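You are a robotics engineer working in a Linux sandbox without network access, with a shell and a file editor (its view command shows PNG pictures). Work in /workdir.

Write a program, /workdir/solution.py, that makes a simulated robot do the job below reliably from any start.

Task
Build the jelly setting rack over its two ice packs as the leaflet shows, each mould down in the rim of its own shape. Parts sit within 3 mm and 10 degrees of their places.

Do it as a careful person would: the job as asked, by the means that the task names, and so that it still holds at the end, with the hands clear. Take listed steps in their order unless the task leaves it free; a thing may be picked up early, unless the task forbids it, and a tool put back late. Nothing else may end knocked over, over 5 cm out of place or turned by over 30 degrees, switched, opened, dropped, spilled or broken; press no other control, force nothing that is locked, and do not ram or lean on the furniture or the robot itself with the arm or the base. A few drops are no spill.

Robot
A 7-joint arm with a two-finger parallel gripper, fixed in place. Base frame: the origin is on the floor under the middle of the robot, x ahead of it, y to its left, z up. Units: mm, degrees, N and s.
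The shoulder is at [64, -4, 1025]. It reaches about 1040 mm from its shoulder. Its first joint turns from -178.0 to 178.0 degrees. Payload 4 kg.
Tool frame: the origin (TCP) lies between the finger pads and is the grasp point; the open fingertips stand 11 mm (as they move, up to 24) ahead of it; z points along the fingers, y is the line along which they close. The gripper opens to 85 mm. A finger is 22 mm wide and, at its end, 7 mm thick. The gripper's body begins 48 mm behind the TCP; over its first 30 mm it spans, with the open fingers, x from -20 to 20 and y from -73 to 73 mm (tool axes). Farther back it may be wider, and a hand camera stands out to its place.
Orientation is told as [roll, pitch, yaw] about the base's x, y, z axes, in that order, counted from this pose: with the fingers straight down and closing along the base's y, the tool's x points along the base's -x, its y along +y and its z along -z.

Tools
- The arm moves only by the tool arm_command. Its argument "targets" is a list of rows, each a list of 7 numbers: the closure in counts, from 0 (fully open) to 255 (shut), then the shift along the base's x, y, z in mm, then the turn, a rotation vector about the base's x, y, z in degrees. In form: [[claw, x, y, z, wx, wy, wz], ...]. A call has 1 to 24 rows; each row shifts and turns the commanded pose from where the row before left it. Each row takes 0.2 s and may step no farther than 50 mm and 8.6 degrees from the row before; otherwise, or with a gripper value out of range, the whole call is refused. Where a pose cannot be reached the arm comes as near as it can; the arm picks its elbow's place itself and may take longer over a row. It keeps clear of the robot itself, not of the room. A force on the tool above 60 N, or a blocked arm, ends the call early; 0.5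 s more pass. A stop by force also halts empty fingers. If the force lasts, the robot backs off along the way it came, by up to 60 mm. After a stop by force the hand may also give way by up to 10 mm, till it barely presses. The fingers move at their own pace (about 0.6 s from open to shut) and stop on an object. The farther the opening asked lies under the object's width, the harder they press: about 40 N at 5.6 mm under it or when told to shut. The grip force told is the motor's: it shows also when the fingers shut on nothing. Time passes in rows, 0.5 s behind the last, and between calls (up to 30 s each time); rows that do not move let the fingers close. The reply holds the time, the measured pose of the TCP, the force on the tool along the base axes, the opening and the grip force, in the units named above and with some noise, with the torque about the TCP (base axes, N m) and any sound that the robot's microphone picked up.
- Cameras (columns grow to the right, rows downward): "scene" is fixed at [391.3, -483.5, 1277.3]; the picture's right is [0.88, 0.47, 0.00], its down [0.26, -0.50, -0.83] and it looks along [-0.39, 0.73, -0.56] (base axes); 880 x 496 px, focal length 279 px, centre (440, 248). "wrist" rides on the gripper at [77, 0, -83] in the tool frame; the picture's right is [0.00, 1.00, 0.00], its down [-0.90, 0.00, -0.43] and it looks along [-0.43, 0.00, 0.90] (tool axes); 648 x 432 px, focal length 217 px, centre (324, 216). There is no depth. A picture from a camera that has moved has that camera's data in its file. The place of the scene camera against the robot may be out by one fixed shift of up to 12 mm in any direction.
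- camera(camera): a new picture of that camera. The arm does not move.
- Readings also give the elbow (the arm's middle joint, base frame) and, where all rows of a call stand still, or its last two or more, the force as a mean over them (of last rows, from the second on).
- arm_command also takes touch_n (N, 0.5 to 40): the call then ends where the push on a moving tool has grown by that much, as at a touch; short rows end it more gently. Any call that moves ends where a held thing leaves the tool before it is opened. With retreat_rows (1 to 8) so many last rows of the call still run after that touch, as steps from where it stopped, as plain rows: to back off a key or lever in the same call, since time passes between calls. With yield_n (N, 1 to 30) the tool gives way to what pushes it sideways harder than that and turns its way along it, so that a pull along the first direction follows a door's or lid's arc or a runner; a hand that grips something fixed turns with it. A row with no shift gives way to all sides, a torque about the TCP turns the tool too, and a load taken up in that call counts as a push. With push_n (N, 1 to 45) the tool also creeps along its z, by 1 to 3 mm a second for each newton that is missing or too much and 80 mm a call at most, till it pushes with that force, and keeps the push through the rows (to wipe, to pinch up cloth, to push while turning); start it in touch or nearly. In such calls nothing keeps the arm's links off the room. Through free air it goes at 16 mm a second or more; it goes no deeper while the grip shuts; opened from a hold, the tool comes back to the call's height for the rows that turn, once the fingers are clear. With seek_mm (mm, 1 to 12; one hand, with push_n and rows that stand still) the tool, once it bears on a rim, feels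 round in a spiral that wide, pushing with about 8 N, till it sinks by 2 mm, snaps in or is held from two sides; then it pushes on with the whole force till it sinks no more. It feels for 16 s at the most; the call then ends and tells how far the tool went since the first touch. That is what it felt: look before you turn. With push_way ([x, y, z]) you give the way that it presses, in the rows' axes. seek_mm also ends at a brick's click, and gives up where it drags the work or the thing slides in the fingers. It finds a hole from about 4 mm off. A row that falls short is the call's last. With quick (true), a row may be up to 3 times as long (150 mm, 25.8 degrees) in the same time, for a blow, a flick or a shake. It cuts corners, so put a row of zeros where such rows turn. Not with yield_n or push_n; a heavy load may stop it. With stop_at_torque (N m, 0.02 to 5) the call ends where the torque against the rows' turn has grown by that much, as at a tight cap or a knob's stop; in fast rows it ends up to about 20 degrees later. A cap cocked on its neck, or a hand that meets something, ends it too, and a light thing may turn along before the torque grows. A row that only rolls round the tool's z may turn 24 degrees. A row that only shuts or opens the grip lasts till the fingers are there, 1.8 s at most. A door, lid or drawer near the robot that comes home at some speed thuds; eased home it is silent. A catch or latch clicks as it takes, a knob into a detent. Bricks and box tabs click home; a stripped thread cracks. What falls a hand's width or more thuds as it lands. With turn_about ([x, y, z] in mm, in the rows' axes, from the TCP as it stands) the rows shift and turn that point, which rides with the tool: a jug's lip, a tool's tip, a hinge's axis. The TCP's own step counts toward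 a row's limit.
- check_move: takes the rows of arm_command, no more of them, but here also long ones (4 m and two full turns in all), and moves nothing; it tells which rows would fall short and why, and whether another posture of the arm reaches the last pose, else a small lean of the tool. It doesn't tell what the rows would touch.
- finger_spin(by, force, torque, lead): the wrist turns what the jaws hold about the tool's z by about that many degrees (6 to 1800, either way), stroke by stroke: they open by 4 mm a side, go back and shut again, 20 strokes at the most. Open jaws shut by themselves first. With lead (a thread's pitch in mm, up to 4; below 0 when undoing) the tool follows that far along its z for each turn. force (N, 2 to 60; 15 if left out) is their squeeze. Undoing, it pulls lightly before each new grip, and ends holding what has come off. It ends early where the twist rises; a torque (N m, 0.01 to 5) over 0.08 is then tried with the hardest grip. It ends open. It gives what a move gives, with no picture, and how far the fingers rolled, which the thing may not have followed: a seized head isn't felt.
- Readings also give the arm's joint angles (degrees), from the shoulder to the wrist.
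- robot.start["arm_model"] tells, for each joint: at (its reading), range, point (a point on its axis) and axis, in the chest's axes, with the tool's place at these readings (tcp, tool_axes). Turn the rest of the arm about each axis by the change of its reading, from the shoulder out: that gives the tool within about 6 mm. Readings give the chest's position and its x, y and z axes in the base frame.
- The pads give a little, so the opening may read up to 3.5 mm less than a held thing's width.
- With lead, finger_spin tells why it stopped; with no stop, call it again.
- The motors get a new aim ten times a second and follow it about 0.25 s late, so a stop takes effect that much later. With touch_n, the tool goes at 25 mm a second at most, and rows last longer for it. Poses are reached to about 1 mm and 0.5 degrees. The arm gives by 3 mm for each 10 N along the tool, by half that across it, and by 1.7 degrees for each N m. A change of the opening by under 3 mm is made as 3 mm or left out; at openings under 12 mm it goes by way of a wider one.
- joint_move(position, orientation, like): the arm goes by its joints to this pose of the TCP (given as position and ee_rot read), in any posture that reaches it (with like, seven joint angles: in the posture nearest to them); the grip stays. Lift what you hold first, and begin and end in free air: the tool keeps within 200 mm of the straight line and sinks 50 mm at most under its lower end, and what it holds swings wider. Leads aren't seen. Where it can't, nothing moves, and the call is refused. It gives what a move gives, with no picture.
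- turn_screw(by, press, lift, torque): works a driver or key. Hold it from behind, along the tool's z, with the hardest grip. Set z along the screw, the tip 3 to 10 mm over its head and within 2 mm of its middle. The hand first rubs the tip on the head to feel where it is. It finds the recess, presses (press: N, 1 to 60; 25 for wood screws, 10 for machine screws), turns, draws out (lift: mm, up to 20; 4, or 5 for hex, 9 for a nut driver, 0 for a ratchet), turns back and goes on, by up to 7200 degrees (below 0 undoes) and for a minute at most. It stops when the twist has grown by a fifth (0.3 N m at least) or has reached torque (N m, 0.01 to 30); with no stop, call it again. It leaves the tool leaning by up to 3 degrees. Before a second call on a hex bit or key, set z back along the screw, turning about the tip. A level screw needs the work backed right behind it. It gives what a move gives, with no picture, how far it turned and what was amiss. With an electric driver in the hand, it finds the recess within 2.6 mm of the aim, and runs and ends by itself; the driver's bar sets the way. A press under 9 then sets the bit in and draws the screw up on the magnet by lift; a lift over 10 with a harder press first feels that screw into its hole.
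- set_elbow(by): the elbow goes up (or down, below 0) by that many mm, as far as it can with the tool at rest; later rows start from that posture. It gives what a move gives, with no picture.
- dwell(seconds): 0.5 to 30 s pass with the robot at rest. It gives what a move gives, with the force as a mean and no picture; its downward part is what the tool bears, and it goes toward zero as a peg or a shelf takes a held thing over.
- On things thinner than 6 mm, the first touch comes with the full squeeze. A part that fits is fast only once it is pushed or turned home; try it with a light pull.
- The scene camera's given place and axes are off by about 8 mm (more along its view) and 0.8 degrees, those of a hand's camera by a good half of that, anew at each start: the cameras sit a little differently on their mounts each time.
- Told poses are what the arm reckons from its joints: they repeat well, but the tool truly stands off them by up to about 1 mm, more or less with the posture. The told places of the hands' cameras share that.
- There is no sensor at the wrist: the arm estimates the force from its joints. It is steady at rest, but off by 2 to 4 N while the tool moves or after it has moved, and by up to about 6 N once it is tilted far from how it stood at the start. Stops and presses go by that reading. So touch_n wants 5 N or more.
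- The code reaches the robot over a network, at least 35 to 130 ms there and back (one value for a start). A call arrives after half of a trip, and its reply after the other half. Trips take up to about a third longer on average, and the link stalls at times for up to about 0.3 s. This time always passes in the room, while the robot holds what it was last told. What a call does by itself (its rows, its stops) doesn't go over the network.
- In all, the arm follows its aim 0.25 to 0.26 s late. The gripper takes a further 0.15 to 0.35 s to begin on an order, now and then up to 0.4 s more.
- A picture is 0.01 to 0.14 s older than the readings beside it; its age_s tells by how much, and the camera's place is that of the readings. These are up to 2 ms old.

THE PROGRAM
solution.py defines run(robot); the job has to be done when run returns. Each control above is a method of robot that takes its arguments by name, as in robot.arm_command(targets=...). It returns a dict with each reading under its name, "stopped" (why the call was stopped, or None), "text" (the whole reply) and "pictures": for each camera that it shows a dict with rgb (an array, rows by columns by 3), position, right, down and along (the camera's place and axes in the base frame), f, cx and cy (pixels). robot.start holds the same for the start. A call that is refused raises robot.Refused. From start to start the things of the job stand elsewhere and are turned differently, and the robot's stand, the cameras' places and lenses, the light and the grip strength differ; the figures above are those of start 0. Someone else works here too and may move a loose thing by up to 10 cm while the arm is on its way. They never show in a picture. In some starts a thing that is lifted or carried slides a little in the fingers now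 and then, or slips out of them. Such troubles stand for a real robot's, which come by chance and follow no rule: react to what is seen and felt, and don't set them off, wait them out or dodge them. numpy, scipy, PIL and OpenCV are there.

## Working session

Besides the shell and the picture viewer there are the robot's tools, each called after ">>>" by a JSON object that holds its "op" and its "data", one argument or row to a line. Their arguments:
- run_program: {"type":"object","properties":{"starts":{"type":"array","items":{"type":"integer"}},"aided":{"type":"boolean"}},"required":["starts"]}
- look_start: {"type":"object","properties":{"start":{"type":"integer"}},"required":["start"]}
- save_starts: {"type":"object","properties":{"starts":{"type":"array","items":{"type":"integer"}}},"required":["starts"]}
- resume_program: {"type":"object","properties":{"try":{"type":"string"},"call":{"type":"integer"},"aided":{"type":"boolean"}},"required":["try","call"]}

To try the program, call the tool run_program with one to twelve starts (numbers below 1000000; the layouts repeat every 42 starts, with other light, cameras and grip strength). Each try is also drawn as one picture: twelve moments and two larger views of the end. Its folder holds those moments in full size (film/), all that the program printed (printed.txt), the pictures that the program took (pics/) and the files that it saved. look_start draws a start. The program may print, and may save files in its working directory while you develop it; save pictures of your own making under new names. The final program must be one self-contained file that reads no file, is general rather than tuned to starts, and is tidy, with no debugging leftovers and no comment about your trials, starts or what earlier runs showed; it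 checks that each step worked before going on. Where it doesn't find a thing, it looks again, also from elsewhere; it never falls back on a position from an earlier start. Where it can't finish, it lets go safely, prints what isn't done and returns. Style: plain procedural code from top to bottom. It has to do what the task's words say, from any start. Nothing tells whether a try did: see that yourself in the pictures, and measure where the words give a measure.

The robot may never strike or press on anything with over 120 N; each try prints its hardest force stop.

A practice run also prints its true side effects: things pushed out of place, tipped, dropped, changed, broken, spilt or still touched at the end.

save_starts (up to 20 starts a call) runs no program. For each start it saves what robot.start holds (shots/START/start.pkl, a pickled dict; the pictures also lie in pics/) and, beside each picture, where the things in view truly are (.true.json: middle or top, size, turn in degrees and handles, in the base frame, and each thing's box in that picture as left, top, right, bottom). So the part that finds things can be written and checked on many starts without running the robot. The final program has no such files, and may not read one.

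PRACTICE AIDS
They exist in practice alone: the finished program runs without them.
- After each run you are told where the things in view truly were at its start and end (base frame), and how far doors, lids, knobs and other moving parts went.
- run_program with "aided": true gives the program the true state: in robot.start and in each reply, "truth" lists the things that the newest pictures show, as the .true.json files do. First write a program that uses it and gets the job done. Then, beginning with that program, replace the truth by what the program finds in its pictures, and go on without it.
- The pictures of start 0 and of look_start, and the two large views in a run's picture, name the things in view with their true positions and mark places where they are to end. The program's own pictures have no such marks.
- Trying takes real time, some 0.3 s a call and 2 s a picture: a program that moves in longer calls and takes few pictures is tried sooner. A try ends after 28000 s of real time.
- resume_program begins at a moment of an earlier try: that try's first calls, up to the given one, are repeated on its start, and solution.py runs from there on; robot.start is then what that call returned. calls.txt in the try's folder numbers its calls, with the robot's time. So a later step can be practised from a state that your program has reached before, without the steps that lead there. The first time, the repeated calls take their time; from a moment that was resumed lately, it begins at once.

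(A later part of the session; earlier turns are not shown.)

```bash
cd /workdir; cat src/2_vision.py
```

```text
# ---------------------------------------------------------------- pictures

def told_camera(picture):
    left, _, right = np.linalg.svd(np.stack([picture["right"], picture["down"], picture["along"]], 1))
    return frame(picture["position"], left @ right)


def look():
    """A picture of the wrist camera, with the camera's corrected place."""
    picture = state["robot"].camera(camera="wrist")["pictures"]["wrist"]
    told = told_camera(picture)
    return {"rgb": np.asarray(picture["rgb"], np.float32) / 255 * state["balance"], "told": told,
            "camera": told @ state["mount"], "f": picture["f"],
            "centre": np.array([picture["cx"], picture["cy"]]) - 0.5,
            "tool": state["tool"], "opening": state["opening"]}


def project(view, points):
    local = (points - view["camera"][:3, 3]) @ view["camera"][:3, :3]
    return local[..., :2] / np.maximum(local[..., 2:], 1) * view["f"] + view["centre"]


def rays(view, pixels):
    flat = (pixels - view["centre"]) / view["f"]
    return np.concatenate([flat, np.ones_like(flat[..., :1])], -1) @ view["camera"][:3, :3].T


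def on_plane(view, pixels, height):
    eye, ways = view["camera"][:3, 3], rays(view, pixels)
    return eye + ways * (height - eye[2]) / ways[..., 2:]


def sample(image, pixels):
    return cv2.remap(image, pixels.astype(np.float32), None, cv2.INTER_LINEAR)


def behind_boxes(view, points, where, boxes):
    """Which points are hidden by boxes given in the frame `where`."""
    back = np.linalg.inv(where)
    eye = apply(back, view["camera"][:3, 3])
    ways = apply(back, points) - eye + 1e-9
    ends = (boxes[:, :, None] - eye) / ways
    enter, leave = ends.min(1).max(-1), ends.max(1).min(-1)
    return ((enter < leave) & (enter < 0.985) & (leave > 0)).any(0)


def in_sight(view, points, owner):
    """Which points of a part lie in the picture and are hidden neither by the hand nor by another part."""
    pixels = project(view, points)
    seen = ((pixels > 4) & (pixels < np.array(view["rgb"].shape[1::-1]) - 5)).all(1)
    seen &= ~behind_boxes(view, points, view["tool"], hand_boxes(view["opening"])[:-1])
    for thing in state["things"]:
        if thing is not owner:
            seen &= ~behind_boxes(view, points, pose_of(thing, view["tool"]), BULK[thing["kind"]])
    return seen


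def trust_of(view):
    """From 0 to 1 for each pixel: it shows the room, not the hand, and steeply from above."""
    if "trust" not in view:
        rows, columns = view["rgb"].shape[:2]
        pixels = np.stack(np.meshgrid(np.arange(0, columns, 4) + 1.5, np.arange(0, rows, 4) + 1.5), -1)
        ways = unit(rays(view, pixels.reshape(-1, 2)))
        hidden = behind_boxes(view, view["camera"][:3, 3] + 500 * ways, view["tool"], hand_boxes(view["opening"])[:-1])
        trust = (~hidden * np.clip(-4 * ways[:, 2] - 2, 0, 1)).reshape(pixels.shape[:2]).astype(np.float32)
        view["trust"] = cv2.resize(cv2.erode(trust, np.ones((3, 3)), borderValue=0), (columns, rows))
    return view["trust"]


def from_above(view, low, high, cell, height):
    """The picture and its trust laid onto a level plane, in cells from `low` to `high`."""
    lens = np.array([[view["f"], 0, view["centre"][0]], [0, view["f"], view["centre"][1]], [0, 0, 1]])
    plane = np.array([[cell, 0, low[0]], [0, cell, low[1]], [0, 0, height], [0, 0, 1]])
    warp = lens @ np.linalg.inv(view["camera"])[:3] @ plane
    size = [int(count) for count in (np.asarray(high) - low) / cell]
    rgb, trust = (cv2.warpPerspective(image, warp, size, flags=cv2.INTER_LINEAR | cv2.WARP_INVERSE_MAP)
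                  for image in (view["rgb"], trust_of(view)))
    return rgb, trust * (warp[2, 0] * np.arange(size[0]) + warp[2, 1] * np.arange(size[1])[:, None] + warp[2, 2] > 0)


def colour_mask(kind, rgb):
    """Which pixels have the colour of this kind of part."""
    hue, saturation, value = np.moveaxis(cv2.cvtColor(rgb.astype(np.float32), cv2.COLOR_RGB2HSV), -1, 0)
    if kind in HUE:
        return (abs(wrap(hue - HUE[kind])) < 17) & (saturation > 0.3) & (value > 0.08)
    return (saturation < 0.22) & (value > 0.12)


# ---------------------------------------------------------------- the camera's true place

def texture_matches(views, reach):
    """Spots of the speckled counter that show in two pictures: (picture, picture, pixel, pixel)."""
    eyes = np.array([view["camera"][:2, 3] for view in views])
    low, high, half, maps = eyes.min(0) - 260, eyes.max(0) + 260, 17, []
    for view in views:
        rgb, trust = from_above(view, low, high, 1, state["counter"])
        grey, saturation = cv2.cvtColor(rgb, cv2.COLOR_RGB2GRAY), cv2.cvtColor(rgb, cv2.COLOR_RGB2HSV)[..., 1]
        coarse = cv2.blur(grey, (15, 15))
        fine = cv2.GaussianBlur(grey, (0, 0), 1) - coarse
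        grain = cv2.medianBlur(cv2.convertScaleAbs(fine / (coarse + 0.05), alpha=2000), 15)
        usable = (trust > 0.5) & (cv2.blur(saturation, (5, 5)) < 0.3) & (grain > 16)
        maps.append((fine, cv2.erode(usable.astype(np.uint8), np.ones((2 * half + 1, 2 * half + 1)))))
    matches, border = [], half + reach + 1
    for i, j in zip(*np.triu_indices(len(views), 1)):
        spots = np.argwhere((maps[i][1] & maps[j][1])[border:-border:16, border:-border:16]) * 16 + border
        for row, column in spots[::len(spots) // 40 + 1]:
            patch = maps[i][0][row - half:row + half + 1, column - half:column + half + 1]
            around = maps[j][0][row - border:row + border + 1, column - border:column + border + 1]
            score = cv2.matchTemplate(around, patch, cv2.TM_CCOEFF_NORMED)
            r, c = np.array(np.unravel_index(score[1:-1, 1:-1].argmax(), (2 * reach + 1, 2 * reach + 1))) + 1
            if score[r, c] > 0.65:
                shift = np.array([c + peak_offset(*score[r, c - 1:c + 2]), r + peak_offset(*score[r - 1:r + 2, c])])
                spot = np.r_[low + [column, row], state["counter"]]
                matches.append([i, j, *project(views[i], spot), *project(views[j], spot + [*(shift - reach - 1), 0])])
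    return np.array(matches).reshape(-1, 6)


def peak_offset(before, peak, after):
    return np.clip((before - after) / np.minimum(2 * (before - 2 * peak + after), -1e-9), -0.5, 0.5)


def small_move(values):
    return frame(values[:3], Rotation.from_rotvec(values[3:], degrees=True).as_matrix())


def calibrate(views):
    """Finds the camera's seat on its mount, the counter's height and the colour cast."""
    spread = np.r_[[8] * 3, [0.5] * 3, 1, np.tile([0.3] * 3 + [0.03] * 3, len(views))]
    values = np.zeros(len(spread))

    def misfit(trial):
        gaps = np.zeros((len(matches), 2))
        for k, view in enumerate(views):
            view["camera"] = view["told"] @ small_move(trial[:6]) @ small_move(trial[7 + 6 * k:13 + 6 * k])
            for end, sign in ((0, 1), (1, -1)):
                mine = matches[:, end] == k
                spots = on_plane(view, matches[mine, 2 + 2 * end:4 + 2 * end], COUNTER_GUESS + trial[6])
                gaps[mine] += sign * spots[:, :2]
        return gaps.ravel()

    for reach, tolerances in ((22, (5, 2, 0.7, 0.3)), (4, (0.5, 0.25, 0.25))):
        matches = texture_matches(views, reach)
        if len(matches) < 40:
            raise Setback("the counter shows too little texture to calibrate the camera")
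        for tolerance in tolerances:
            weight = 1 / np.sqrt(1 + (misfit(values) / tolerance) ** 2) / tolerance / 1.5
            values = least_squares(lambda trial: np.r_[misfit(trial) * weight, trial / spread], values, max_nfev=3).x
        state["mount"], state["counter"] = small_move(values[:6]), COUNTER_GUESS + values[6]
        error = np.median(abs(misfit(values)))
    if error > 0.4:
        raise Setback("the camera's pictures do not agree with each other")
    colour = np.median([views[int(i)]["rgb"][int(v) - 4:int(v) + 5, int(u) - 4:int(u) + 5].mean((0, 1))
                        for i, _, u, v, _, _ in matches], 0)
    state["balance"] = (colour.mean() / colour).astype(np.float32)
    for view in views:
        view["rgb"] *= state["balance"]


# ---------------------------------------------------------------- fitting parts to pictures

def on_a_deck(where):
    return any((abs(apply(np.linalg.inv(pose_of(deck)), where[:3, 3]) - [0, 0, 8]) < [115, 72, 12]).all()
               for deck in state["things"] if deck["kind"] in RIMS)


def flanks(view, thing, where):
    """The two lines along which a post's wall turns out of sight."""
    eye = apply(np.linalg.inv(where), view["camera"][:3, 3])[:2]
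    angles = np.arctan2(eye[1], eye[0]) + np.arccos(9 / max(np.linalg.norm(eye), 9)) * np.repeat([1, -1], 15)
    normals = np.c_[np.cos(angles), np.sin(angles)]
    edges = edge((9 * normals, normals), np.tile(np.linspace(3, POST - 3, 15), 2), GREY)
    keep = in_sight(view, apply(where, edges["points"]), thing) & (np.linalg.norm(eye) > 20)
    return {key: values[keep] for key, values in edges.items()}


def visible_edges(view, thing, where):
    """The edge points of a part, and of the small parts on it, that the camera sees if it stands at `where`."""
    edges = EDGES[thing["kind"]]
    points, normals = apply(where, edges["points"]), edges["normals"] @ where[:3, :3].T
    facing = (unit(points - view["camera"][:3, 3]) * normals).sum(1)
    keep = (edges["facing"][:, 0] < facing) & (facing <= edges["facing"][:, 1]) & in_sight(view, points, thing)
    if thing["kind"] in LIPS and thing["on"] != "hand" and on_a_deck(where):  # a rim hides its foot
        keep &= edges["points"][:, 2] > RIM
    if thing["on"] == "hand":  # the soft pads bulge over the edges that they press on
        x, y, z = abs(apply(np.linalg.inv(view["tool"]), points)).T
        keep &= (x > 14) | (y < view["opening"] / 2 - 3) | (thing["kind"] not in LIPS)
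    groups = [{key: values[keep] for key, values in edges.items()}]
    if thing["kind"] == "post":
        groups.append(flanks(view, thing, where))
        if where[2, 3] > state["counter"] + 20:  # off its dark tray, a post may be darker than what is behind it
            groups = [{**group, "tone": 0 * group["tone"]} for group in groups]
    for load in state["things"]:
        if load["on"] is thing and load["kind"] not in RIMS:
            more = visible_edges(view, load, where @ load["pose"])
            groups.append({**more, "points": apply(load["pose"], more["points"]),
                           "normals": more["normals"] @ load["pose"][:3, :3].T})
    return {key: np.concatenate([group[key] for group in groups]) for key in edges}


def edge_strength(view, edges, where, offsets):
    """Where the edge points fall in the picture, the way across them, and how much the picture
    looks like such an edge at these offsets (pixels) along that way."""
    points, normals = apply(where, edges["points"]), edges["normals"] @ where[:3, :3].T
    pixels = project(view, points)
    along = unit(project(view, points + 0.1 * np.cross(normals, where[:3, 2])) - pixels)
    across = along[:, ::-1] * [1, -1]
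    across *= np.sign((across * (project(view, points + 0.1 * normals) - pixels)).sum(1))[:, None]

    def colour(shift):
        spots = pixels[:, None] + across[:, None] * (offsets + shift)[None, :, None]
        return (sample(view["rgb"], spots + 0.6 * along[:, None]) + sample(view["rgb"], spots - 0.6 * along[:, None])) / 2

    inner, outer, tone = colour(-0.8), colour(0.8), edges["tone"][:, None]
    fading = (np.array([inner - outer, unit(inner + 0.05) - unit(outer + 0.05)]) * edges["tint"][:, None]).sum(3).max(0)
    gate = np.where(edges["tint"].any(1)[:, None], np.clip(fading / 0.03 - 0.3, 0, 1), 1)
    strength = np.where(edges["tone"].any(1)[:, None], ((inner - outer) * tone).sum(2),
                        gate * np.linalg.norm(inner - outer, axis=2) / 1.7)
    if edges["line"].any():
        middle = colour(0)
        drops = np.stack([((middle - colour(shift)) * tone).sum(2) for shift in (-2, 2)])
        strength = np.where(edges["line"][:, None], np.minimum(drops.mean(0), 3 * drops.min(0)), strength)
    return pixels, across, strength / ((inner + outer).mean((1, 2))[:, None] / 2 + 0.15)


def agreement(view, edges, where):
    """For each edge point, up to 1: how well the picture shows it. Chance gives about 0."""
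    strength = edge_strength(view, edges, where, np.zeros(1))[2][:, 0]
    return np.tanh((strength - 0.03 * ~edges["tone"].any(1)) / 0.04)


def fit(thing, views, start, spread):
    """Moves a part from `start` onto its edges in the pictures. `spread` tells how far it may be
    off along and about the base's axes, or the tool's if it is held."""
    middle, in_hand = apply(start, [0, 0, SKIN[thing["kind"]][:, 2].max() * 0.7]), thing["on"] == "hand"
    about, values, where = frame(middle, state["tool"][:3, :3] if in_hand else np.eye(3)), np.zeros(6), start
    seen = [(view, visible_edges(view, thing, pose_of(thing) if in_hand else start)) for view in views]
    seen = [(view, edges) for view, edges in seen if len(edges["points"]) >= 12]

    def moved(trial):
        return about @ small_move(trial) @ np.linalg.inv(about) @ start

    for reach in (3, 2.5, 2, 1.5, 1.5) if thing["kind"] in SMALL else (8, 6, 4, 3, 2, 1.5, 1.5):
        normal, pull = np.diag(1 / np.square(spread)), -values / np.square(spread)
        offsets = np.arange(-reach - 0.5, reach + 0.6, 0.5)
        for view, edges in seen:
            pixels, across, strength = edge_strength(view, edges, where, offsets)
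            core, rows = strength[:, 1:-1], np.arange(len(pixels))
            peaks = core * (core >= strength[:, :-2]) * (core > strength[:, 2:])
            best = (peaks * np.exp(-0.7 * (offsets[1:-1] / reach) ** 2)).argmax(1)
            gap = offsets[best + 1] + 0.5 * peak_offset(*(strength[rows, best + k] for k in range(3)))
            weight = np.tanh(np.maximum(peaks[rows, best] - 0.008, 0) / 0.05) / (1 + (3 * gap / reach) ** 2)
            weight *= 4 * min(1, 60 / len(gap))
            slopes = np.stack([((project(view, apply(moved(values + 0.01 * step), edges["points"])) - pixels)
                                * across).sum(1) / 0.01 for step in np.eye(6)], 1)
            normal += slopes.T @ (slopes * weight[:, None])
            pull += slopes.T @ (weight * gap)
        values = values + np.linalg.solve(normal, pull)
        where = moved(values)
    return where, np.concatenate([np.zeros(6)] + [agreement(view, edges, where) for view, edges in seen]).mean()


def has_colour(thing, views, where):
    """Whether the part's top has its colour. A colourless part must also be smoother than the counter."""
    kind = thing["kind"]
    outline, _, top = SOLIDS[kind][0]
    points = apply(where, at_height(0.7 * outline, top))
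    colours = np.vstack([sample(view["rgb"], project(view, points)[None])[0][in_sight(view, points, thing)]
                         for view in views])
    if len(colours) < 6 or colour_mask(kind, colours[None]).mean() < 0.6:
        return False
    grey = colours.mean(1)
    return kind in HUE or np.median(abs(np.diff(grey)) / (grey[1:] + 0.05)) < 0.05


def candidates(kind, views, low, high, height, yaws=None):
    """Level poses within a region at which the pictures show the edges of this kind of part."""
    if yaws is None:
        yaws = [0] if kind == "post" else np.arange(0, 360 / FOLD[kind], 8 if kind in LIPS else 4)
    edges, cell = EDGES[kind], 1 if kind in SMALL else 2
    use = (edges["facing"][:, 1] > 0.5) & ~edges["line"]
    points, normals, tone = edges["points"][use], edges["normals"][use, :2], TONE.get(kind, GREY)
    signs = np.where(edges["tone"][use].any(1), np.sign(edges["tone"][use] @ tone), 1)
    half = int(np.linalg.norm(points[:, :2], axis=1).max() / cell) + 2
    low, high, slopes = np.array(low) - half * cell, np.array(high) + half * cell, {}
    for z in np.unique(points[:, 2]):
        total, weight = 0, 0.3
        for view in views:
            rgb, trust = from_above(view, low, high, cell, height + z)
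            flat = cv2.GaussianBlur(cv2.transform(rgb, tone[None]), (0, 0), 0.8)
            slope = [cv2.Sobel(flat, -1, *way, scale=-1 / 8) for way in ((1, 0), (0, 1))]
            total = total + np.array(slope) * (trust / (cv2.magnitude(*slope) + 0.02))
            weight = weight + trust
        slopes[z] = cv2.merge(list(total / weight))
    scores = []
    for yaw in yaws:
        spin, score = pose(yaw=yaw)[:2, :2], 0
        cells = np.rint(points[:, :2] @ spin.T / cell).astype(int) + half
        for z, slope in slopes.items():
            kernel, mine = np.zeros((2 * half + 1, 2 * half + 1, 2), np.float32), points[:, 2] == z
            np.add.at(kernel, (cells[mine, 1], cells[mine, 0]), (normals @ spin.T * signs[:, None])[mine])
            score = score + cv2.matchTemplate(slope, kernel, cv2.TM_CCORR) / len(points)
        scores.append(score)
    best, best_yaw = np.max(scores, 0), np.asarray(yaws)[np.argmax(scores, 0)]
    peaks = np.argwhere((best > 0.12) & (best >= cv2.dilate(best, np.ones((13, 13)))))
    peaks = sorted(peaks, key=lambda peak: -best[tuple(peak)])[:3 * COUNT.get(kind, 2) + 2]
    return [(best[tuple(peak)], pose(*(low + (peak[::-1] + half) * cell), height, best_yaw[tuple(peak)]))
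            for peak in peaks]


def taken(thing, where):
    """Whether a part that is known already fills the room of what seems to be this small part at `where`."""
    skin = SKIN[thing["kind"]]
    core = apply(where, 0.4 * skin + 0.6 * skin.mean(0))
    for other in state["things"] if thing["kind"] not in LARGE else []:
        local, boxes = apply(np.linalg.inv(pose_of(other)), core)[:, None], BULK[other["kind"]]
        if other is not thing and ((boxes[:, 0] - 1 < local) & (local < boxes[:, 1] + 1)).all(2).any():
            return True
    return False


def find(thing, views, low, high, height):
    """The upright poses in a region that pass as this part, each with its quality, the best first."""
    found = []
    for score, start in candidates(thing["kind"], views, low, high, height):
        where, quality = fit(thing, views, start, STANDING)
        if quality > CONVINCING and has_colour(thing, views, where) and not taken(thing, where):
            found.append((score * quality, pose(*where[:2, 3], height, yaw_of(where)), quality))
    return [entry[1:] for entry in sorted(found, key=lambda entry: -entry[0])]


def find_fallen(thing, views, low, high):
    """The pose, quality and kind of a part that may have come to rest at any height, level or tipped."""
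    best = (pose_of(thing), 0, thing["kind"])
    for kind in ("post", "lying post") if "post" in thing["kind"] else (thing["kind"],):
        thing["kind"], found = kind, []
        for height in state["counter"] + np.arange(3, 110, 8):
            found += [(score, where) for score, where in candidates(kind, views, low, high, height)
                      if not taken(thing, where) and has_colour(thing, views, where)]
        for _, start in sorted(found, key=lambda entry: -entry[0])[:10]:
            where, quality = refit_tipped(thing, views, start)
            print("    fallen", kind, sp(where), "%.2f" % quality) if quality > 0.4 else 0  #DBG
            if quality > best[1] and not taken(thing, where) and has_colour(thing, views, where):
                best = (where, quality, kind)
    return best


def best_of(fits):
    return max(fits, key=lambda entry: entry[1])


def refit(thing, views, spread=STANDING):
    """The pose and quality of a part that is about where it was believed to be."""
    start = pose_of(thing)
    where, quality = fit(thing, views, start, spread)
    if quality < 0.8:
        around = candidates(thing["kind"], views, start[:2, 3] - 8, start[:2, 3] + 8, start[2, 3],
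                            yaw_of(start) + np.arange(-8, 9, 4))
        where, quality = best_of([(where, quality)] + [fit(thing, views, guess, spread) for _, guess in around[:2]])
    print("    refit", thing["kind"], sp(start), "->", sp(where), "q %.2f" % quality, [v.get("n") for v in views])  #DBG
    return where, quality


def refit_tipped(thing, views, start):
    """The pose and quality of a part that may lean on something or stand on top of it."""
    start = pose(*start[:3, 3], yaw_of(start))
    top = start @ pose(z=SOLIDS[thing["kind"]][0][2])
    tip = 4 if thing["kind"] in RIMS else 14
    moves = [[0, 0, 0, 0, 0, 0], [0, 0, 8, 0, 0, 0]] + [[0, 0, 4, tip * x, tip * y, 0] for x, y in circle(1, 6)[0]]
    fits = [(top @ small_move(np.array(move)) @ np.linalg.inv(top) @ start, 0) for move in moves]
    for count in (8, 4, 2):
        fits = sorted((fit(thing, views, where, LOOSE) for where, _ in fits[:count]), key=lambda entry: -entry[1])
    level = fit(thing, views, start, LOOSE * [1, 1, 1, 0.01, 0.01, 1])
    return max(level, fits[0], key=lambda entry: entry[1] - 0.006 * tilt_of(entry[0]))


def refit_held(thing, view):
    """Measures how a part sits in the jaws. The farther it seems to have slid, the clearer that has to show."""
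    start, tool = pose_of(thing), state["tool"]
    middle = [0, 0, HOLD[thing["kind"]][0]]

    def merit(entry):
        shift = apply(entry[0], middle) - apply(start, middle)
        return entry[1] - 0.012 * np.linalg.norm(shift) - 0.03 * np.linalg.norm(turn_between(start, entry[0]))

    fits = [fit(thing, [view], start, FIRM)]
    for x, z in product(np.arange(-7.5, 8, 2.5), np.arange(-9, min(grip_depth(thing["kind"]), 22), 3)):
        fits.append(fit(thing, [view], pose(*tool[:3, :3] @ [x, 0, z]) @ start, SLID))
    for _ in range(2):
        fits += [fit(thing, [view], where, SLID) for where, _ in sorted(fits, key=merit)[-3:]]
    where, quality = max(fits, key=merit)
    print("    held", thing["kind"], "firm", rel(start, fits[0][0]), "q %.2f" % fits[0][1], "slid", rel(start, where), "q %.2f" % quality, view.get("n"))  #DBG
    if quality < FAINT:
        raise Setback(f"the {thing['kind']} does not show between the fingers as it should")
    set_pose(thing, where)
```

```bash
cd /workdir; cat src/3_motion.py src/4_plan.py
```

```text
# ---------------------------------------------------------------- moving

def note(reply):
    axes = Rotation.from_euler("xyz", reply["ee_rot"], degrees=True).as_matrix() @ np.diag([-1, 1, -1])
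    state.update(tool=frame(reply["position"], axes), opening=reply["gripper_width"])
    state["joints"] = reply["joint angles"]  #DBG
    if reply.get("stopped") or "sound" in reply.get("text", ""): print("    REPLY", reply["time"], reply["stopped"], reply["contact_force"], reply["gripper_width"], [l for l in reply["text"].split("\n") if "sound" in l])  #DBG
    return reply


def follow(poses, step=40, **options):
    """Takes the tool through these poses and tells whether it was stopped on the way."""
    rows, last, owed = [], state["tool"], np.zeros(6)
    for goal in poses:
        change = np.r_[goal[:3, 3] - last[:3, 3], turn_between(last, goal)]
        count = int(max(np.linalg.norm(change[:3]) / step, np.linalg.norm(change[3:]) / 7.5)) + 1
        for _ in range(count):
            owed += change / count
            rows.append([state["claw"], *owed.round(1).tolist()])
            owed -= rows[-1][1:]
        last = goal
    for first in range(0, len(rows), 24):
        stopped = note(state["robot"].arm_command(targets=rows[first:first + 24], **options))["stopped"]
        if grip_lost():
            raise Setback(f"the {held()['kind']} has slipped")
        if stopped:
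            return True
    return False


def move(poses, step=40, **options):
    if follow(poses, step, **options):
        raise Setback("the hand was stopped on its way")


def grip_lost():
    return held() is not None and state["opening"] < state["width"] - 4


def aim_fingers(opening):
    state["claw"] = int(np.clip(round(255 * (1 - opening / OPEN)), 0, 255))


def set_fingers(opening):
    aim_fingers(opening)
    note(state["robot"].arm_command(targets=[[state["claw"], 0, 0, 0, 0, 0, 0]]))


def wrist_of(tool):
    """The wrist joint as seen from the shoulder."""
    return tool[:3, 3] - WRIST_TO_TCP * tool[:3, 2] - SHOULDER


def bearing(tool):
    return np.degrees(np.arctan2(tool[1, 3] - SHOULDER[1], tool[0, 3] - SHOULDER[0]))


def twist_of(tool):
    """About the angle of the arm's last joint."""
    return wrap(tool_angles(tool)[0] - bearing(tool))


def within_reach(tool):
    wrist = wrist_of(tool)
    reach = np.linalg.norm(wrist)
    return pose(*unit(wrist[:2]) * (np.clip(reach, ARM_FOLDED, ARM_REACH + 2) - reach)) @ tool


def way_to(goal):
    """Poses from the tool's to the goal that stay in reach and never wind the wrist through its stop."""
    start = state["tool"]
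    first, last = (np.r_[tool[:3, 3], twist_of(tool), tool_angles(tool)[1:]] for tool in (start, goal))
    count = int(max(np.linalg.norm((last - first)[:3]) / 30, abs(last - first)[3:].max() / 6)) + 2
    poses = []
    for x, y, z, twist, lean, roll in np.linspace(first, last, count):
        poses.append(within_reach(tool_pose([x, y, z], bearing(pose(x, y)) + twist, lean, roll)))
    return [start, *poses[1:-1], goal]


def camera_over(spot, heading, lean):
    """The tool's pose that puts the wrist camera at this spot."""
    tool = tool_pose(spot, heading, lean)
    tool[:3, 3] -= tool[:3, :3] @ CAMERA_IN_TOOL
    return tool


def height_map():
    """The height of what stands on the counter, widened by a margin, in cells of 5 mm."""
    heights = np.full((400, 300), state["counter"] + TRAY_FLOOR + MOULD, np.float32)
    for thing in state["things"]:
        for outline, low, top in SOLIDS[thing["kind"]] if thing["on"] != "hand" else []:
            points = apply(pose_of(thing), np.r_[at_height(outline, low), at_height(outline, top)])
            layer = np.zeros_like(heights)
            cv2.fillConvexPoly(layer, cv2.convexHull(map_cells(points)), points[:, 2].max())
            heights = np.maximum(heights, layer)
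    return cv2.dilate(heights, np.ones((7, 7)))


def map_cells(points):
    return np.clip(np.rint(points[:, :2] / 5 + [0, 200]), 0, [299, 399]).astype(np.int32)


def rises_needed(poses):
    """How far each pose of the tool must be raised for the hand and its load, even if that slides
    down to the fingertips, to pass over everything."""
    steps = np.stack(np.meshgrid([0, 0.5, 1], np.linspace(0, 1, 7), [0, 0.5, 1]), -1).reshape(-1, 3)
    boxes = np.r_[hand_boxes(state["opening"]), hand_boxes(OPEN * (1 - state["claw"] / 255))]
    body = np.vstack([low + (high - low) * steps for low, high in boxes])
    if held():
        load = apply(held()["pose"], SKIN[held()["kind"]])
        body = np.r_[body, load, load + [0, 0, grip_depth(held()["kind"]) - HEADROOM / 2]]
    heights, rises = height_map(), []
    for tool in poses:
        points = apply(tool, body)
        columns, rows = map_cells(points).T
        rises.append(max(0, (heights[rows, columns] + HEADROOM - points[:, 2]).max()))
    return np.array(rises)


def travel(goal):
    """Straight up, over whatever stands in between, and straight down to the goal; with a load, feeling the way down."""
    if not near(goal, 8):
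        poses = way_to(goal)
        levels = maximum_filter1d([tool[2, 3] for tool in poses] + rises_needed(poses), 3)
        levels = np.minimum(np.maximum.accumulate(levels), np.maximum.accumulate(levels[::-1])[::-1])
        poses = [within_reach(raised(tool, level - tool[2, 3])) for tool, level in zip(poses, levels)]
        move([poses[0], *poses])
    if held():
        move([goal], 5, touch_n=12)
    else:
        move([goal])
    miss = np.linalg.norm(state["tool"][:3, 3] - goal[:3, 3])
    print("    travel", goal[:3, 3].round(1), tool_angles(goal).round(0), "reach %.0f miss %.1f" % (np.linalg.norm(wrist_of(goal)), miss), state.get("joints"))  #DBG
    if miss > 6:
        raise Setback("the arm fell short of its goal")


def near(goal, tolerance):
    """Whether the tool stands straight above or below this pose."""
    return apart(state["tool"], goal) < tolerance and np.linalg.norm(turn_between(state["tool"], goal)) < tolerance


def settle(goal):
    """Corrects the tool's pose until it is as near to the goal as the arm can tell."""
    for _ in range(3):
        if np.linalg.norm(state["tool"][:3, 3] - goal[:3, 3]) < 0.6 and np.linalg.norm(turn_between(state["tool"], goal)) < 0.4:
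            return
        move([goal], 10)


def lower(goal):
    """Goes down gently to the goal or to a touch, and tells how much of the way is left."""
    follow([goal], 2.5, touch_n=7)
    return state["tool"][2, 3] - goal[2, 3]


def lift(height):
    move([raised(state["tool"], 12), raised(state["tool"], height)], 12)


def look_from(tool):
    travel(raised(tool, rises_needed([tool])[0]))
    return look()


# ---------------------------------------------------------------- planning a grip

def grip_on(kind, direction, side, lean):
    """The tool's pose in a part's own frame, and the part's width between the jaws."""
    outline = SOLIDS[kind][1 if kind in RIMS else 0][0]
    along = outline @ pose(yaw=direction)[:2, 0]
    contacts = [np.average(outline, 0, np.exp(-abs(along - end) / 0.3)) for end in (along.min(), along.max())]
    (height, floor), slant = HOLD[kind], np.radians(lean)
    depth = min(16, (height - floor - 11 * abs(np.sin(slant))) / np.cos(slant))
    tool = tool_pose([*np.mean(contacts, 0), height], direction + 90 * side, lean)
    return tool @ pose(z=depth - fingertip(np.ptp(along))), np.ptp(along)


def obstacles(place, apart_from):
    """Points on the other parts around a pose."""
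    points = np.vstack([apply(pose_of(thing), SKIN[thing["kind"]]) for thing in state["things"] if thing is not apart_from])
    return points[(np.linalg.norm(points[:, :2] - place[:2, 3], axis=1) < 150) & (points[:, 2] > place[2, 3])]


def room_for(tool, opening, points):
    """The gap between the hand and the nearest of these points."""
    local, boxes = apply(np.linalg.inv(tool), points), hand_boxes(opening)
    gaps = np.maximum(np.maximum(boxes[:, :1] - local, local - boxes[:, 1:]), 0)
    return np.sqrt(np.square(gaps).sum(2).min(initial=400))


def strain(tool, opening, points):
    """How ill a pose of the tool suits the arm and the room around it; infinite if it can't be taken."""
    reaches = [np.linalg.norm(wrist_of(raised(tool, height))) for height in (0, HOVER)]
    outward = tool[:2, 2] @ unit(tool[:2, 3] - SHOULDER[:2])
    if max(reaches) > ARM_REACH or min(reaches) < ARM_FOLDED or abs(twist_of(tool)) > 155 or outward < -0.55:
        return np.inf
    gap = room_for(tool, opening, points)
    if gap < 0.7:
        return np.inf
    return (max(0, 4 - gap) ** 2 / 2 + (max(0, max(reaches) - 708) / 14) ** 2 + max(0, 330 - min(reaches)) / 40
            + (twist_of(tool) / 140) ** 4 + max(0, -outward))


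def turns_of(kind):
    return [pose(yaw=yaw) for yaw in np.arange(0, 360, 360 / FOLD[kind])]


def best_setting(kind, grip, width, seat, points):
    """The strain and the tool's pose for setting a part, held with this grip, into its seat."""
    tools = [seat @ turn @ grip for turn in turns_of(kind)]
    return min(((strain(tool, width + 5, points) + off_course(tool), tool) for tool in tools), key=lambda entry: entry[0])


def off_course(tool):
    return np.linalg.norm(turn_between(state["tool"], tool)) / 300


def grips_on(kind, seat, points):
    """The grips with which a part can be set into the seat, as (cost, grip, width)."""
    lying = kind == "lying post"  # taken with the hand leaning back, it stands when the hand leans far forward
    for (direction, drawback), side, lean in product(JAWS[kind].items(), (-1,) if lying else (1, -1),
                                                     (-25, -30, -35) if lying else range(0, 41, 5)):
        grip, width = grip_on(kind, direction, side, lean)
        setting = best_setting("post", np.linalg.inv(LYING) @ grip, width, seat, points) if lying \
            else best_setting(kind, grip, width, seat, points)
        yield drawback + (lean / 30) ** 2 + setting[0], grip, width


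def best_plan(things, seat):
    """The best way to take one of these parts, which are alike, so that it can be set into the seat."""
    best = {"cost": np.inf}
    for thing in things:
        kind, start = thing["kind"], pose_of(thing)
        points, slacks = obstacles(start, thing), (6,) if kind == "pack" else (14, 9, 5)
        for base, grip, width in grips_on(kind, seat, obstacles(seat, thing)):
            for turn, slack in product(turns_of(kind) if base < best["cost"] else [], slacks):
                tool = start @ turn @ grip
                cost = base + (14 - slack) ** 2 / 30 + strain(tool, width + slack, points) + off_course(tool)
                cost += 8 * sum(apart(tool, old) < 15 and abs(tool[:3, 1] @ old[:3, 1]) > 0.9 and slack == tried
                                for old, tried in thing.get("shunned", []))
                if cost < best["cost"]:
                    best = {"cost": cost, "thing": thing, "turn": turn, "tool": tool, "width": width, "slack": slack}
    return best if "thing" in best else None
```

```bash
cd /workdir; cat src/5_steps.py
```

```text
# ---------------------------------------------------------------- finding the parts

def get_ready():
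    """Brings the arm into the posture from which it reaches the whole counter: elbow up, wrist unwound."""
    ready = tool_pose([450, 0, 1000], 0, 10)
    angles = Rotation.from_matrix(ready[:3, :3] @ np.diag([-1, 1, -1])).as_euler("xyz", degrees=True)
    note(state["robot"].joint_move(position=ready[:3, 3].tolist(), orientation=angles.tolist(),
                                   like=[0, 15, 0, 90, 0, 70, 0]))


def look_around(shift=0):
    aim_fingers(OPEN)
    return [look_from(camera_over([x - shift, y + shift, state["counter"] + 250], heading + shift, lean))
            for x, y, heading, lean in SURVEY]


def floor_of(kind):
    return state["counter"] + {"pan": 0, "post": TRAY_FLOOR + SOCKET}.get(kind, TRAY_FLOOR)


def take_stock(views):
    for kind, count in COUNT.items():
        if len(things_of(kind)) < count:
            thing = {"kind": kind, "on": None}
            for where, _ in find(thing, views, *WORKPLACE, floor_of(kind)):
                if len(things_of(kind)) < count and not taken(thing, where):
                    state["things"].append({**thing, "pose": where})
                    print("  found", kind, sp(where))  #DBG


def survey():
    views = look_around()
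    calibrate(views)
    print("calibrated", state["mount"][:3, 3], state["counter"])  #DBG
    take_stock(views)
    if len(state["things"]) < sum(COUNT.values()):
        take_stock(look_around(35))
    missing = [kind for kind, count in COUNT.items() if len(things_of(kind)) < count]
    if missing:
        raise Setback("not found: " + ", ".join(missing))


def views_of(where):
    """Two pictures of a place from above, from different sides."""
    above = pose(*where[:3, 3] + [0, 0, 210], bearing(where))
    tools = [camera_over(apply(above, [-40, 65 * side, 0]), bearing(where) - 25 * side, 18) for side in (1, -1)]
    return [look_from(within_reach(tool)) for tool in tools]


def nearby(thing, views):
    """The pose and quality of a part that someone may have shifted."""
    old = pose_of(thing)
    for where, quality in find(thing, views, old[:2, 3] - 120, old[:2, 3] + 120, old[2, 3]):
        twins = [where @ turn for turn in turns_of(thing["kind"])]
        print("    nearby", thing["kind"], sp(old), "->", sp(where), "q %.2f" % quality)  #DBG
        return min(twins, key=lambda new: np.linalg.norm(turn_between(old, new))), quality
    return old, 0


def locate(thing, views):
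    """A part is believed to have been moved only if it shows clearly better elsewhere."""
    where, quality = refit(thing, views)
    elsewhere, better = nearby(thing, views) if quality < PLAIN else (where, 0)
    return (elsewhere, better) if better > quality + 0.15 else (where, quality)


def slide_to(thing, where):
    """Books a level move of a part. If it is a long one, what the part stands on has moved with it."""
    old = pose_of(thing)
    turn = 0 if thing["kind"] == "post" else turn_between(old, where)[2]
    change = pose(*where[:2, 3], 0, turn) @ pose(*-old[:2, 3])
    while thing["on"] is not None and (apart(old, where) > 6 or thing["kind"] == "teal deck"):
        thing = thing["on"]
    set_pose(thing, change @ pose_of(thing))
    return apart(old, where)


def keep_track(thing, view):
    """Follows a part, looking for it if it is not where it was, and tells how far it has moved."""
    old = pose_of(thing)
    where, quality = locate(thing, [view])
    if quality < CONVINCING:
        where, quality = locate(thing, [view, *views_of(old)])
    if quality > (FAINT if apart(old, where) < 3 else CONVINCING):
        return slide_to(thing, where)
    if thing["on"] is not None:
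        raise Setback(f"the {thing['kind']} is not where it was set")
    search(thing)
    return np.inf


def search(thing):
    """Finds a part that has fallen or gone: first around its last place, then on the whole counter."""
    last = pose_of(thing)[:2, 3]
    views = views_of(pose(*last, max(state["counter"], pose_of(thing)[2, 3] - 40)))
    found = find_fallen(thing, views, last - 130, last + 130)
    if found[1] < PLAIN:
        found = best_of([found, find_fallen(thing, look_around(), *WORKPLACE)])
    where, quality, thing["kind"] = found
    if quality < CONVINCING:
        raise Setback(f"the {thing['kind']} can't be found")
    set_pose(thing, where)
    set_pose(thing, refit_tipped(thing, views_of(where), where)[0])
    print("  SEARCH", thing["kind"], sp(pose_of(thing)), "q %.2f" % quality)  #DBG


def note_neighbours(thing, view):
    for other in state["things"]:
        if other is not thing and other["on"] is None and other["kind"] in [*SMALL, "pack"] \
                and apart(pose_of(other), pose_of(thing)) < 160 \
                and in_sight(view, apply(pose_of(other), EDGES[other["kind"]]["points"]), other).mean() > 0.9:
            where, quality = locate(other, [view])
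            if quality > PLAIN and apart(where, pose_of(other)) > 3:
                slide_to(other, where)


# ---------------------------------------------------------------- taking a part and setting it

def approach(kind, support, seat):
    """Hovers over a loose part of this kind until it shows where it was expected, and gives the plan for it."""
    loose = [thing for thing in state["things"] if thing["kind"].endswith(kind) and thing["on"] is None]
    chosen, shift = [], np.inf
    for _ in range(8):
        plan = best_plan(chosen, pose_of(support) @ seat) or best_plan(loose, pose_of(support) @ seat)
        if plan is None:
            raise Setback(f"no grip suits the {kind}")
        state["part"], chosen, hover = plan["thing"], [plan["thing"]], raised(plan["tool"], HOVER)
        aim_fingers(plan["width"] + plan["slack"])
        if shift < 3 and near(hover, 7):
            return plan
        print("  plan", plan["thing"]["kind"], "cost %.1f width %.1f slack %.1f" % (plan["cost"], plan["width"], plan["slack"]))  #DBG
        travel(hover)
        view = look()
        shift = keep_track(plan["thing"], view)
        note_neighbours(plan["thing"], view)
    raise Setback(f"the {kind} does not come to rest")


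def take(plan):
    """Grips a part and lifts it."""
    thing, tool, kind = plan["thing"], plan["tool"], plan["thing"]["kind"]
    settle(raised(tool, grip_depth(kind) + 6))
    left = lower(tool)
    if left > 3:
        thing.setdefault("shunned", []).append((tool, plan["slack"]))
        raise Setback(f"the fingers came down on something at the {kind}")
    set_fingers(0)
    print("    gripped left %.1f width %.1f" % (left, state["opening"]))  #DBG
    if abs(state["opening"] - plan["width"]) > 4:
        set_fingers(plan["width"] + plan["slack"])
        raise Setback(f"the jaws missed the {kind}")
    state.update(width=state["opening"], source=state["tool"])
    hand_over(thing, "hand")
    thing["pose"][1, 3] -= apply(np.linalg.inv(state["tool"]), tool[:3, 3])[1]
    if kind == "lying post":
        thing.update(kind="post", pose=thing["pose"] @ plan["turn"] @ LYING)
    lift(HOVER)


def setting_for(thing, where):
    """The tool's pose for letting go. Where the part has slid in the jaws so that the fingers would
    touch or the arm would not reach, it is let go a little higher or leaning toward the robot."""
    grip, points, best = np.linalg.inv(thing["pose"]), obstacles(where, thing), (np.inf, None)
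    for fall, lean in product(range(11), range(2 if thing["kind"] in RIMS else 4)):
        drawback = 1.5 * fall + 0.8 * lean
        if drawback < best[0]:
            tilt = Rotation.from_rotvec(-lean * pose(yaw=bearing(where))[:3, 1], degrees=True).as_matrix()
            place = raised(frame(where[:3, 3], tilt @ where[:3, :3]), fall)
            cost, tool = best_setting(thing["kind"], grip, state["width"], place, points)
            best = min(best, (cost + drawback, tool), key=lambda entry: entry[0])
    if best[0] == np.inf:
        raise Setback(f"the {thing['kind']} can't be set down as it is held")
    return best[1]


def line_up(thing, support, seat):
    """Brings the held part just over its seat, measures both, and gives the tool's pose for setting it."""
    kind, confirmed = thing["kind"], False
    if kind in RIMS:  # a held deck hides what is below it
        aside, (along, across) = raised(setting_for(thing, pose_of(support) @ seat), 35), pose_of(support)[:2, :2].T
        aside[:2, 3] += 90 * along * np.sign(along @ (state["tool"] - aside)[:2, 3]) - 135 * across * np.sign(across[0])
        view = look_from(within_reach(aside))
        refit_held(thing, view)
        keep_track(support, view)
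    for _ in range(5):
        travel(raised(setting_for(thing, pose_of(support) @ seat), 17 if kind in SMALL else 30))
        view = look()
        refit_held(thing, view)
        if kind not in RIMS and not confirmed:
            keep_track(support, view)
        confirmed = state["tool"] is not view["tool"]
        goal = setting_for(thing, pose_of(support) @ seat)
        if near(goal, 5):
            return goal
    raise Setback(f"the {kind} can't be lined up with its place")


def put(thing, support, seat):
    """Sets the held part into its seat, lets go and checks it."""
    for nudge in NUDGES:
        goal = line_up(thing, support, seat)
        goal[:2, 3] += pose(yaw=tool_angles(goal)[0])[:2, :2] @ nudge
        settle(raised(goal, 13))
        left = lower(raised(goal, -1.5)) - 1.5
        print("    lowered left %.1f" % left, (state["tool"][:3, 3] - goal[:3, 3]).round(1), turn_between(goal, state["tool"]).round(1))  #DBG
        if left < 3:
            break
        lift(20)
    else:
        raise Setback(f"the {thing['kind']} does not go down into its place")
    let_go()
    inward = -np.sign(state["tool"][:2, 1] @ (state["tool"][:2, 3] - SHOULDER[:2]))
    views = [look(), look_from(within_reach(state["tool"] @ pose(y=80 * inward)))]
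    if not seated(thing, support, seat, views) and not seated(thing, support, seat, views + views_of(pose_of(thing))):
        raise Setback(f"the {thing['kind']} does not sit in its place")


def let_go():
    hand_over(held(), None)
    set_fingers(state["opening"] + 5.5)
    lift(HOVER + 10)


def seated(thing, support, seat, views):
    """Whether the pictures show a part in its seat. If so, it is booked as sitting there."""
    kind = thing["kind"]
    below, sureness = refit(support, views)
    if sureness > CONVINCING:
        slide_to(support, below)
    place, top = pose_of(support) @ seat, np.array([0, 0, SOLIDS[kind][0][2]])
    where, quality = refit_tipped(thing, views, place)
    off = np.linalg.inv(place) @ where
    miss, turn = apply(off, top) - top, 0 if kind == "post" else yaw_of(off)
    print("  CHECK", kind, miss.round(1), "turn %.1f tilt %.1f q %.2f" % (turn, tilt_of(off), quality), views[0].get("n"))  #DBG
    if quality < FAINT or np.linalg.norm(miss[:2]) > 2.3 or abs(miss[2]) > 2.3 or abs(turn) > 7 or tilt_of(off) > 6.5:
        return False
    thing.update(on=support, seat=seat, pose=seat if kind == "post" else seat @ pose(*miss[:2], 0, turn))
    return True


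def free_hand():
    """Sets a part that is still held back where it came from, and raises the hand."""
    thing = held()
    if thing:
        set_fingers(0)
        if state["opening"] < 2.5:
            print(f"The {thing['kind']} has slipped out of the fingers.")
            hand_over(thing, None)
        elif grip_lost():  # it hangs by its very top
            thing["pose"], state["width"] = pose(z=30) @ thing["pose"], state["opening"]
    if held():
        travel(raised(state["source"], HOVER))
        lower(raised(state["source"], -8))
        let_go()
    else:
        lift(HOVER)


def fit_part(kind, support, seat, astray=None):
    """One step of the leaflet. A part that has gone astray is looked for and taken anew."""
    state["part"] = astray
    for attempt in range(ATTEMPTS):
        try:
            if attempt:
                free_hand()
            if state["part"]:
                search(state["part"])
                where = pose_of(state["part"])
                if apart(where, pose_of(support) @ seat) < 6 and state["part"]["kind"] == kind \
                        and seated(state["part"], support, seat, views_of(where)):
                    return
            print("STEP", kind, sp(pose_of(support) @ seat))  #DBG
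            if kind in RIMS:
                draw_near(things_of(kind)[0], support, seat)
            take(approach(kind, support, seat))
            put(held(), support, seat)
            return
        except Setback as setback:
            print(f"Setback: {setback}.")
    raise Setback(f"the {kind} could not be put in its place")


def review(deck):
    """Looks over all that stands on a deck, and sets again what has left its seat."""
    views = views_of(pose_of(deck))
    for thing in [thing for thing in state["things"] if thing["on"] is deck and thing["kind"] in SMALL]:
        if not seated(thing, deck, thing["seat"], views) and not seated(thing, deck, thing["seat"], views_of(pose_of(thing))):
            hand_over(thing, None)
            fit_part(thing["kind"], deck, thing["seat"], thing)
            views = views_of(pose_of(deck))


def draw_near(deck, support, seat):
    """Slides a deck that is out of reach toward the robot, with the shut fingers behind its fin."""
    for _ in range(4):
        if best_plan([deck], pose_of(support) @ seat):
            return
        where = pose_of(deck)
        where = where @ pose(yaw=0 if where[1, 0] > 0 else 180)
        for roll in range(15, 46, 5):
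            hook = where @ pose(y=-5, z=36) @ small_move(np.array([0, 0, 0, -roll, 0, 0])) @ pose(y=-15) \
                   @ tool_pose([0, 0, 0], 0, 30) @ pose(z=10 - fingertip(0))
            if np.linalg.norm(wrist_of(raised(hook, HOVER))) < ARM_REACH - 15:
                break
        aim_fingers(0)
        travel(raised(hook, HOVER))
        if keep_track(deck, look()) > 3:
            continue
        if lower(hook) < 5:
            for distance in range(20, 151, 10):
                if best_plan([{**deck, "pose": where @ pose(y=distance - 15)}], pose_of(support) @ seat):
                    break
            pull = pose(*where[:2, 1] * (distance + 3))
            follow([pull @ hook], 5, touch_n=20)
            set_pose(deck, pose(*(state["tool"][:2, 3] - hook[:2, 3] - 3 * where[:2, 1])) @ pose_of(deck))
            follow([pose(*-4 * where[:2, 1]) @ state["tool"]])
        lift(HOVER)
        keep_track(deck, look())


def fill(kind, support, seats):
    """Sets a part into each of these seats, the far ones first."""
    for seat in sorted(seats, key=lambda seat: -np.linalg.norm((pose_of(support) @ seat)[:2, 3])):
        fit_part(kind, support, seat)


def fill_rims(deck):
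    for shape, *_ in RIMS[deck["kind"]]:
        fill(shape, deck, [pose(x, y, PLATE, turn) for name, x, y, turn in rims_of(deck["kind"]) if name == shape])


def build():
    (pan,), (white,), (teal,) = (things_of(kind) for kind in ("pan", "white deck", "teal deck"))
    fill("pack", pan, [pose(x, y, PAN_FLOOR) for x, y in POCKETS])
    fill("white deck", pan, [pose(z=LEDGE)])
    fill_rims(white)
    fill("post", white, [pose(x, y, SOCKET) for x, y in SOCKETS])
    review(white)
    fill("teal deck", white, [pose(z=SOCKET + POST)])
    fill_rims(teal)
    review(teal)


def withdraw():
    """Leaves the hand empty and clear of everything."""
    try:
        free_hand()
    except (Setback, state["robot"].Refused):
        if held():
            hand_over(held(), None)
            lower(raised(state["tool"], state["counter"] - state["tool"][2, 3]))
            set_fingers(state["opening"] + 8)
        follow([raised(state["tool"], HOVER)], 12)


def run(robot):
    state.update(robot=robot, balance=np.ones(3, np.float32), mount=np.eye(4), counter=COUNTER_GUESS, things=[], claw=0)
    note(robot.start)
    try:
        get_ready()
        survey()
        build()
        print("The rack is built.")
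    except (Setback, robot.Refused) as trouble:
        left = [thing["kind"] for thing in state["things"] if not isinstance(thing["on"], dict) and thing["kind"] != "pan"]
        print(f"Not done: {trouble}. Not in place: {', '.join(left) or 'all parts'}.")
    withdraw()
```

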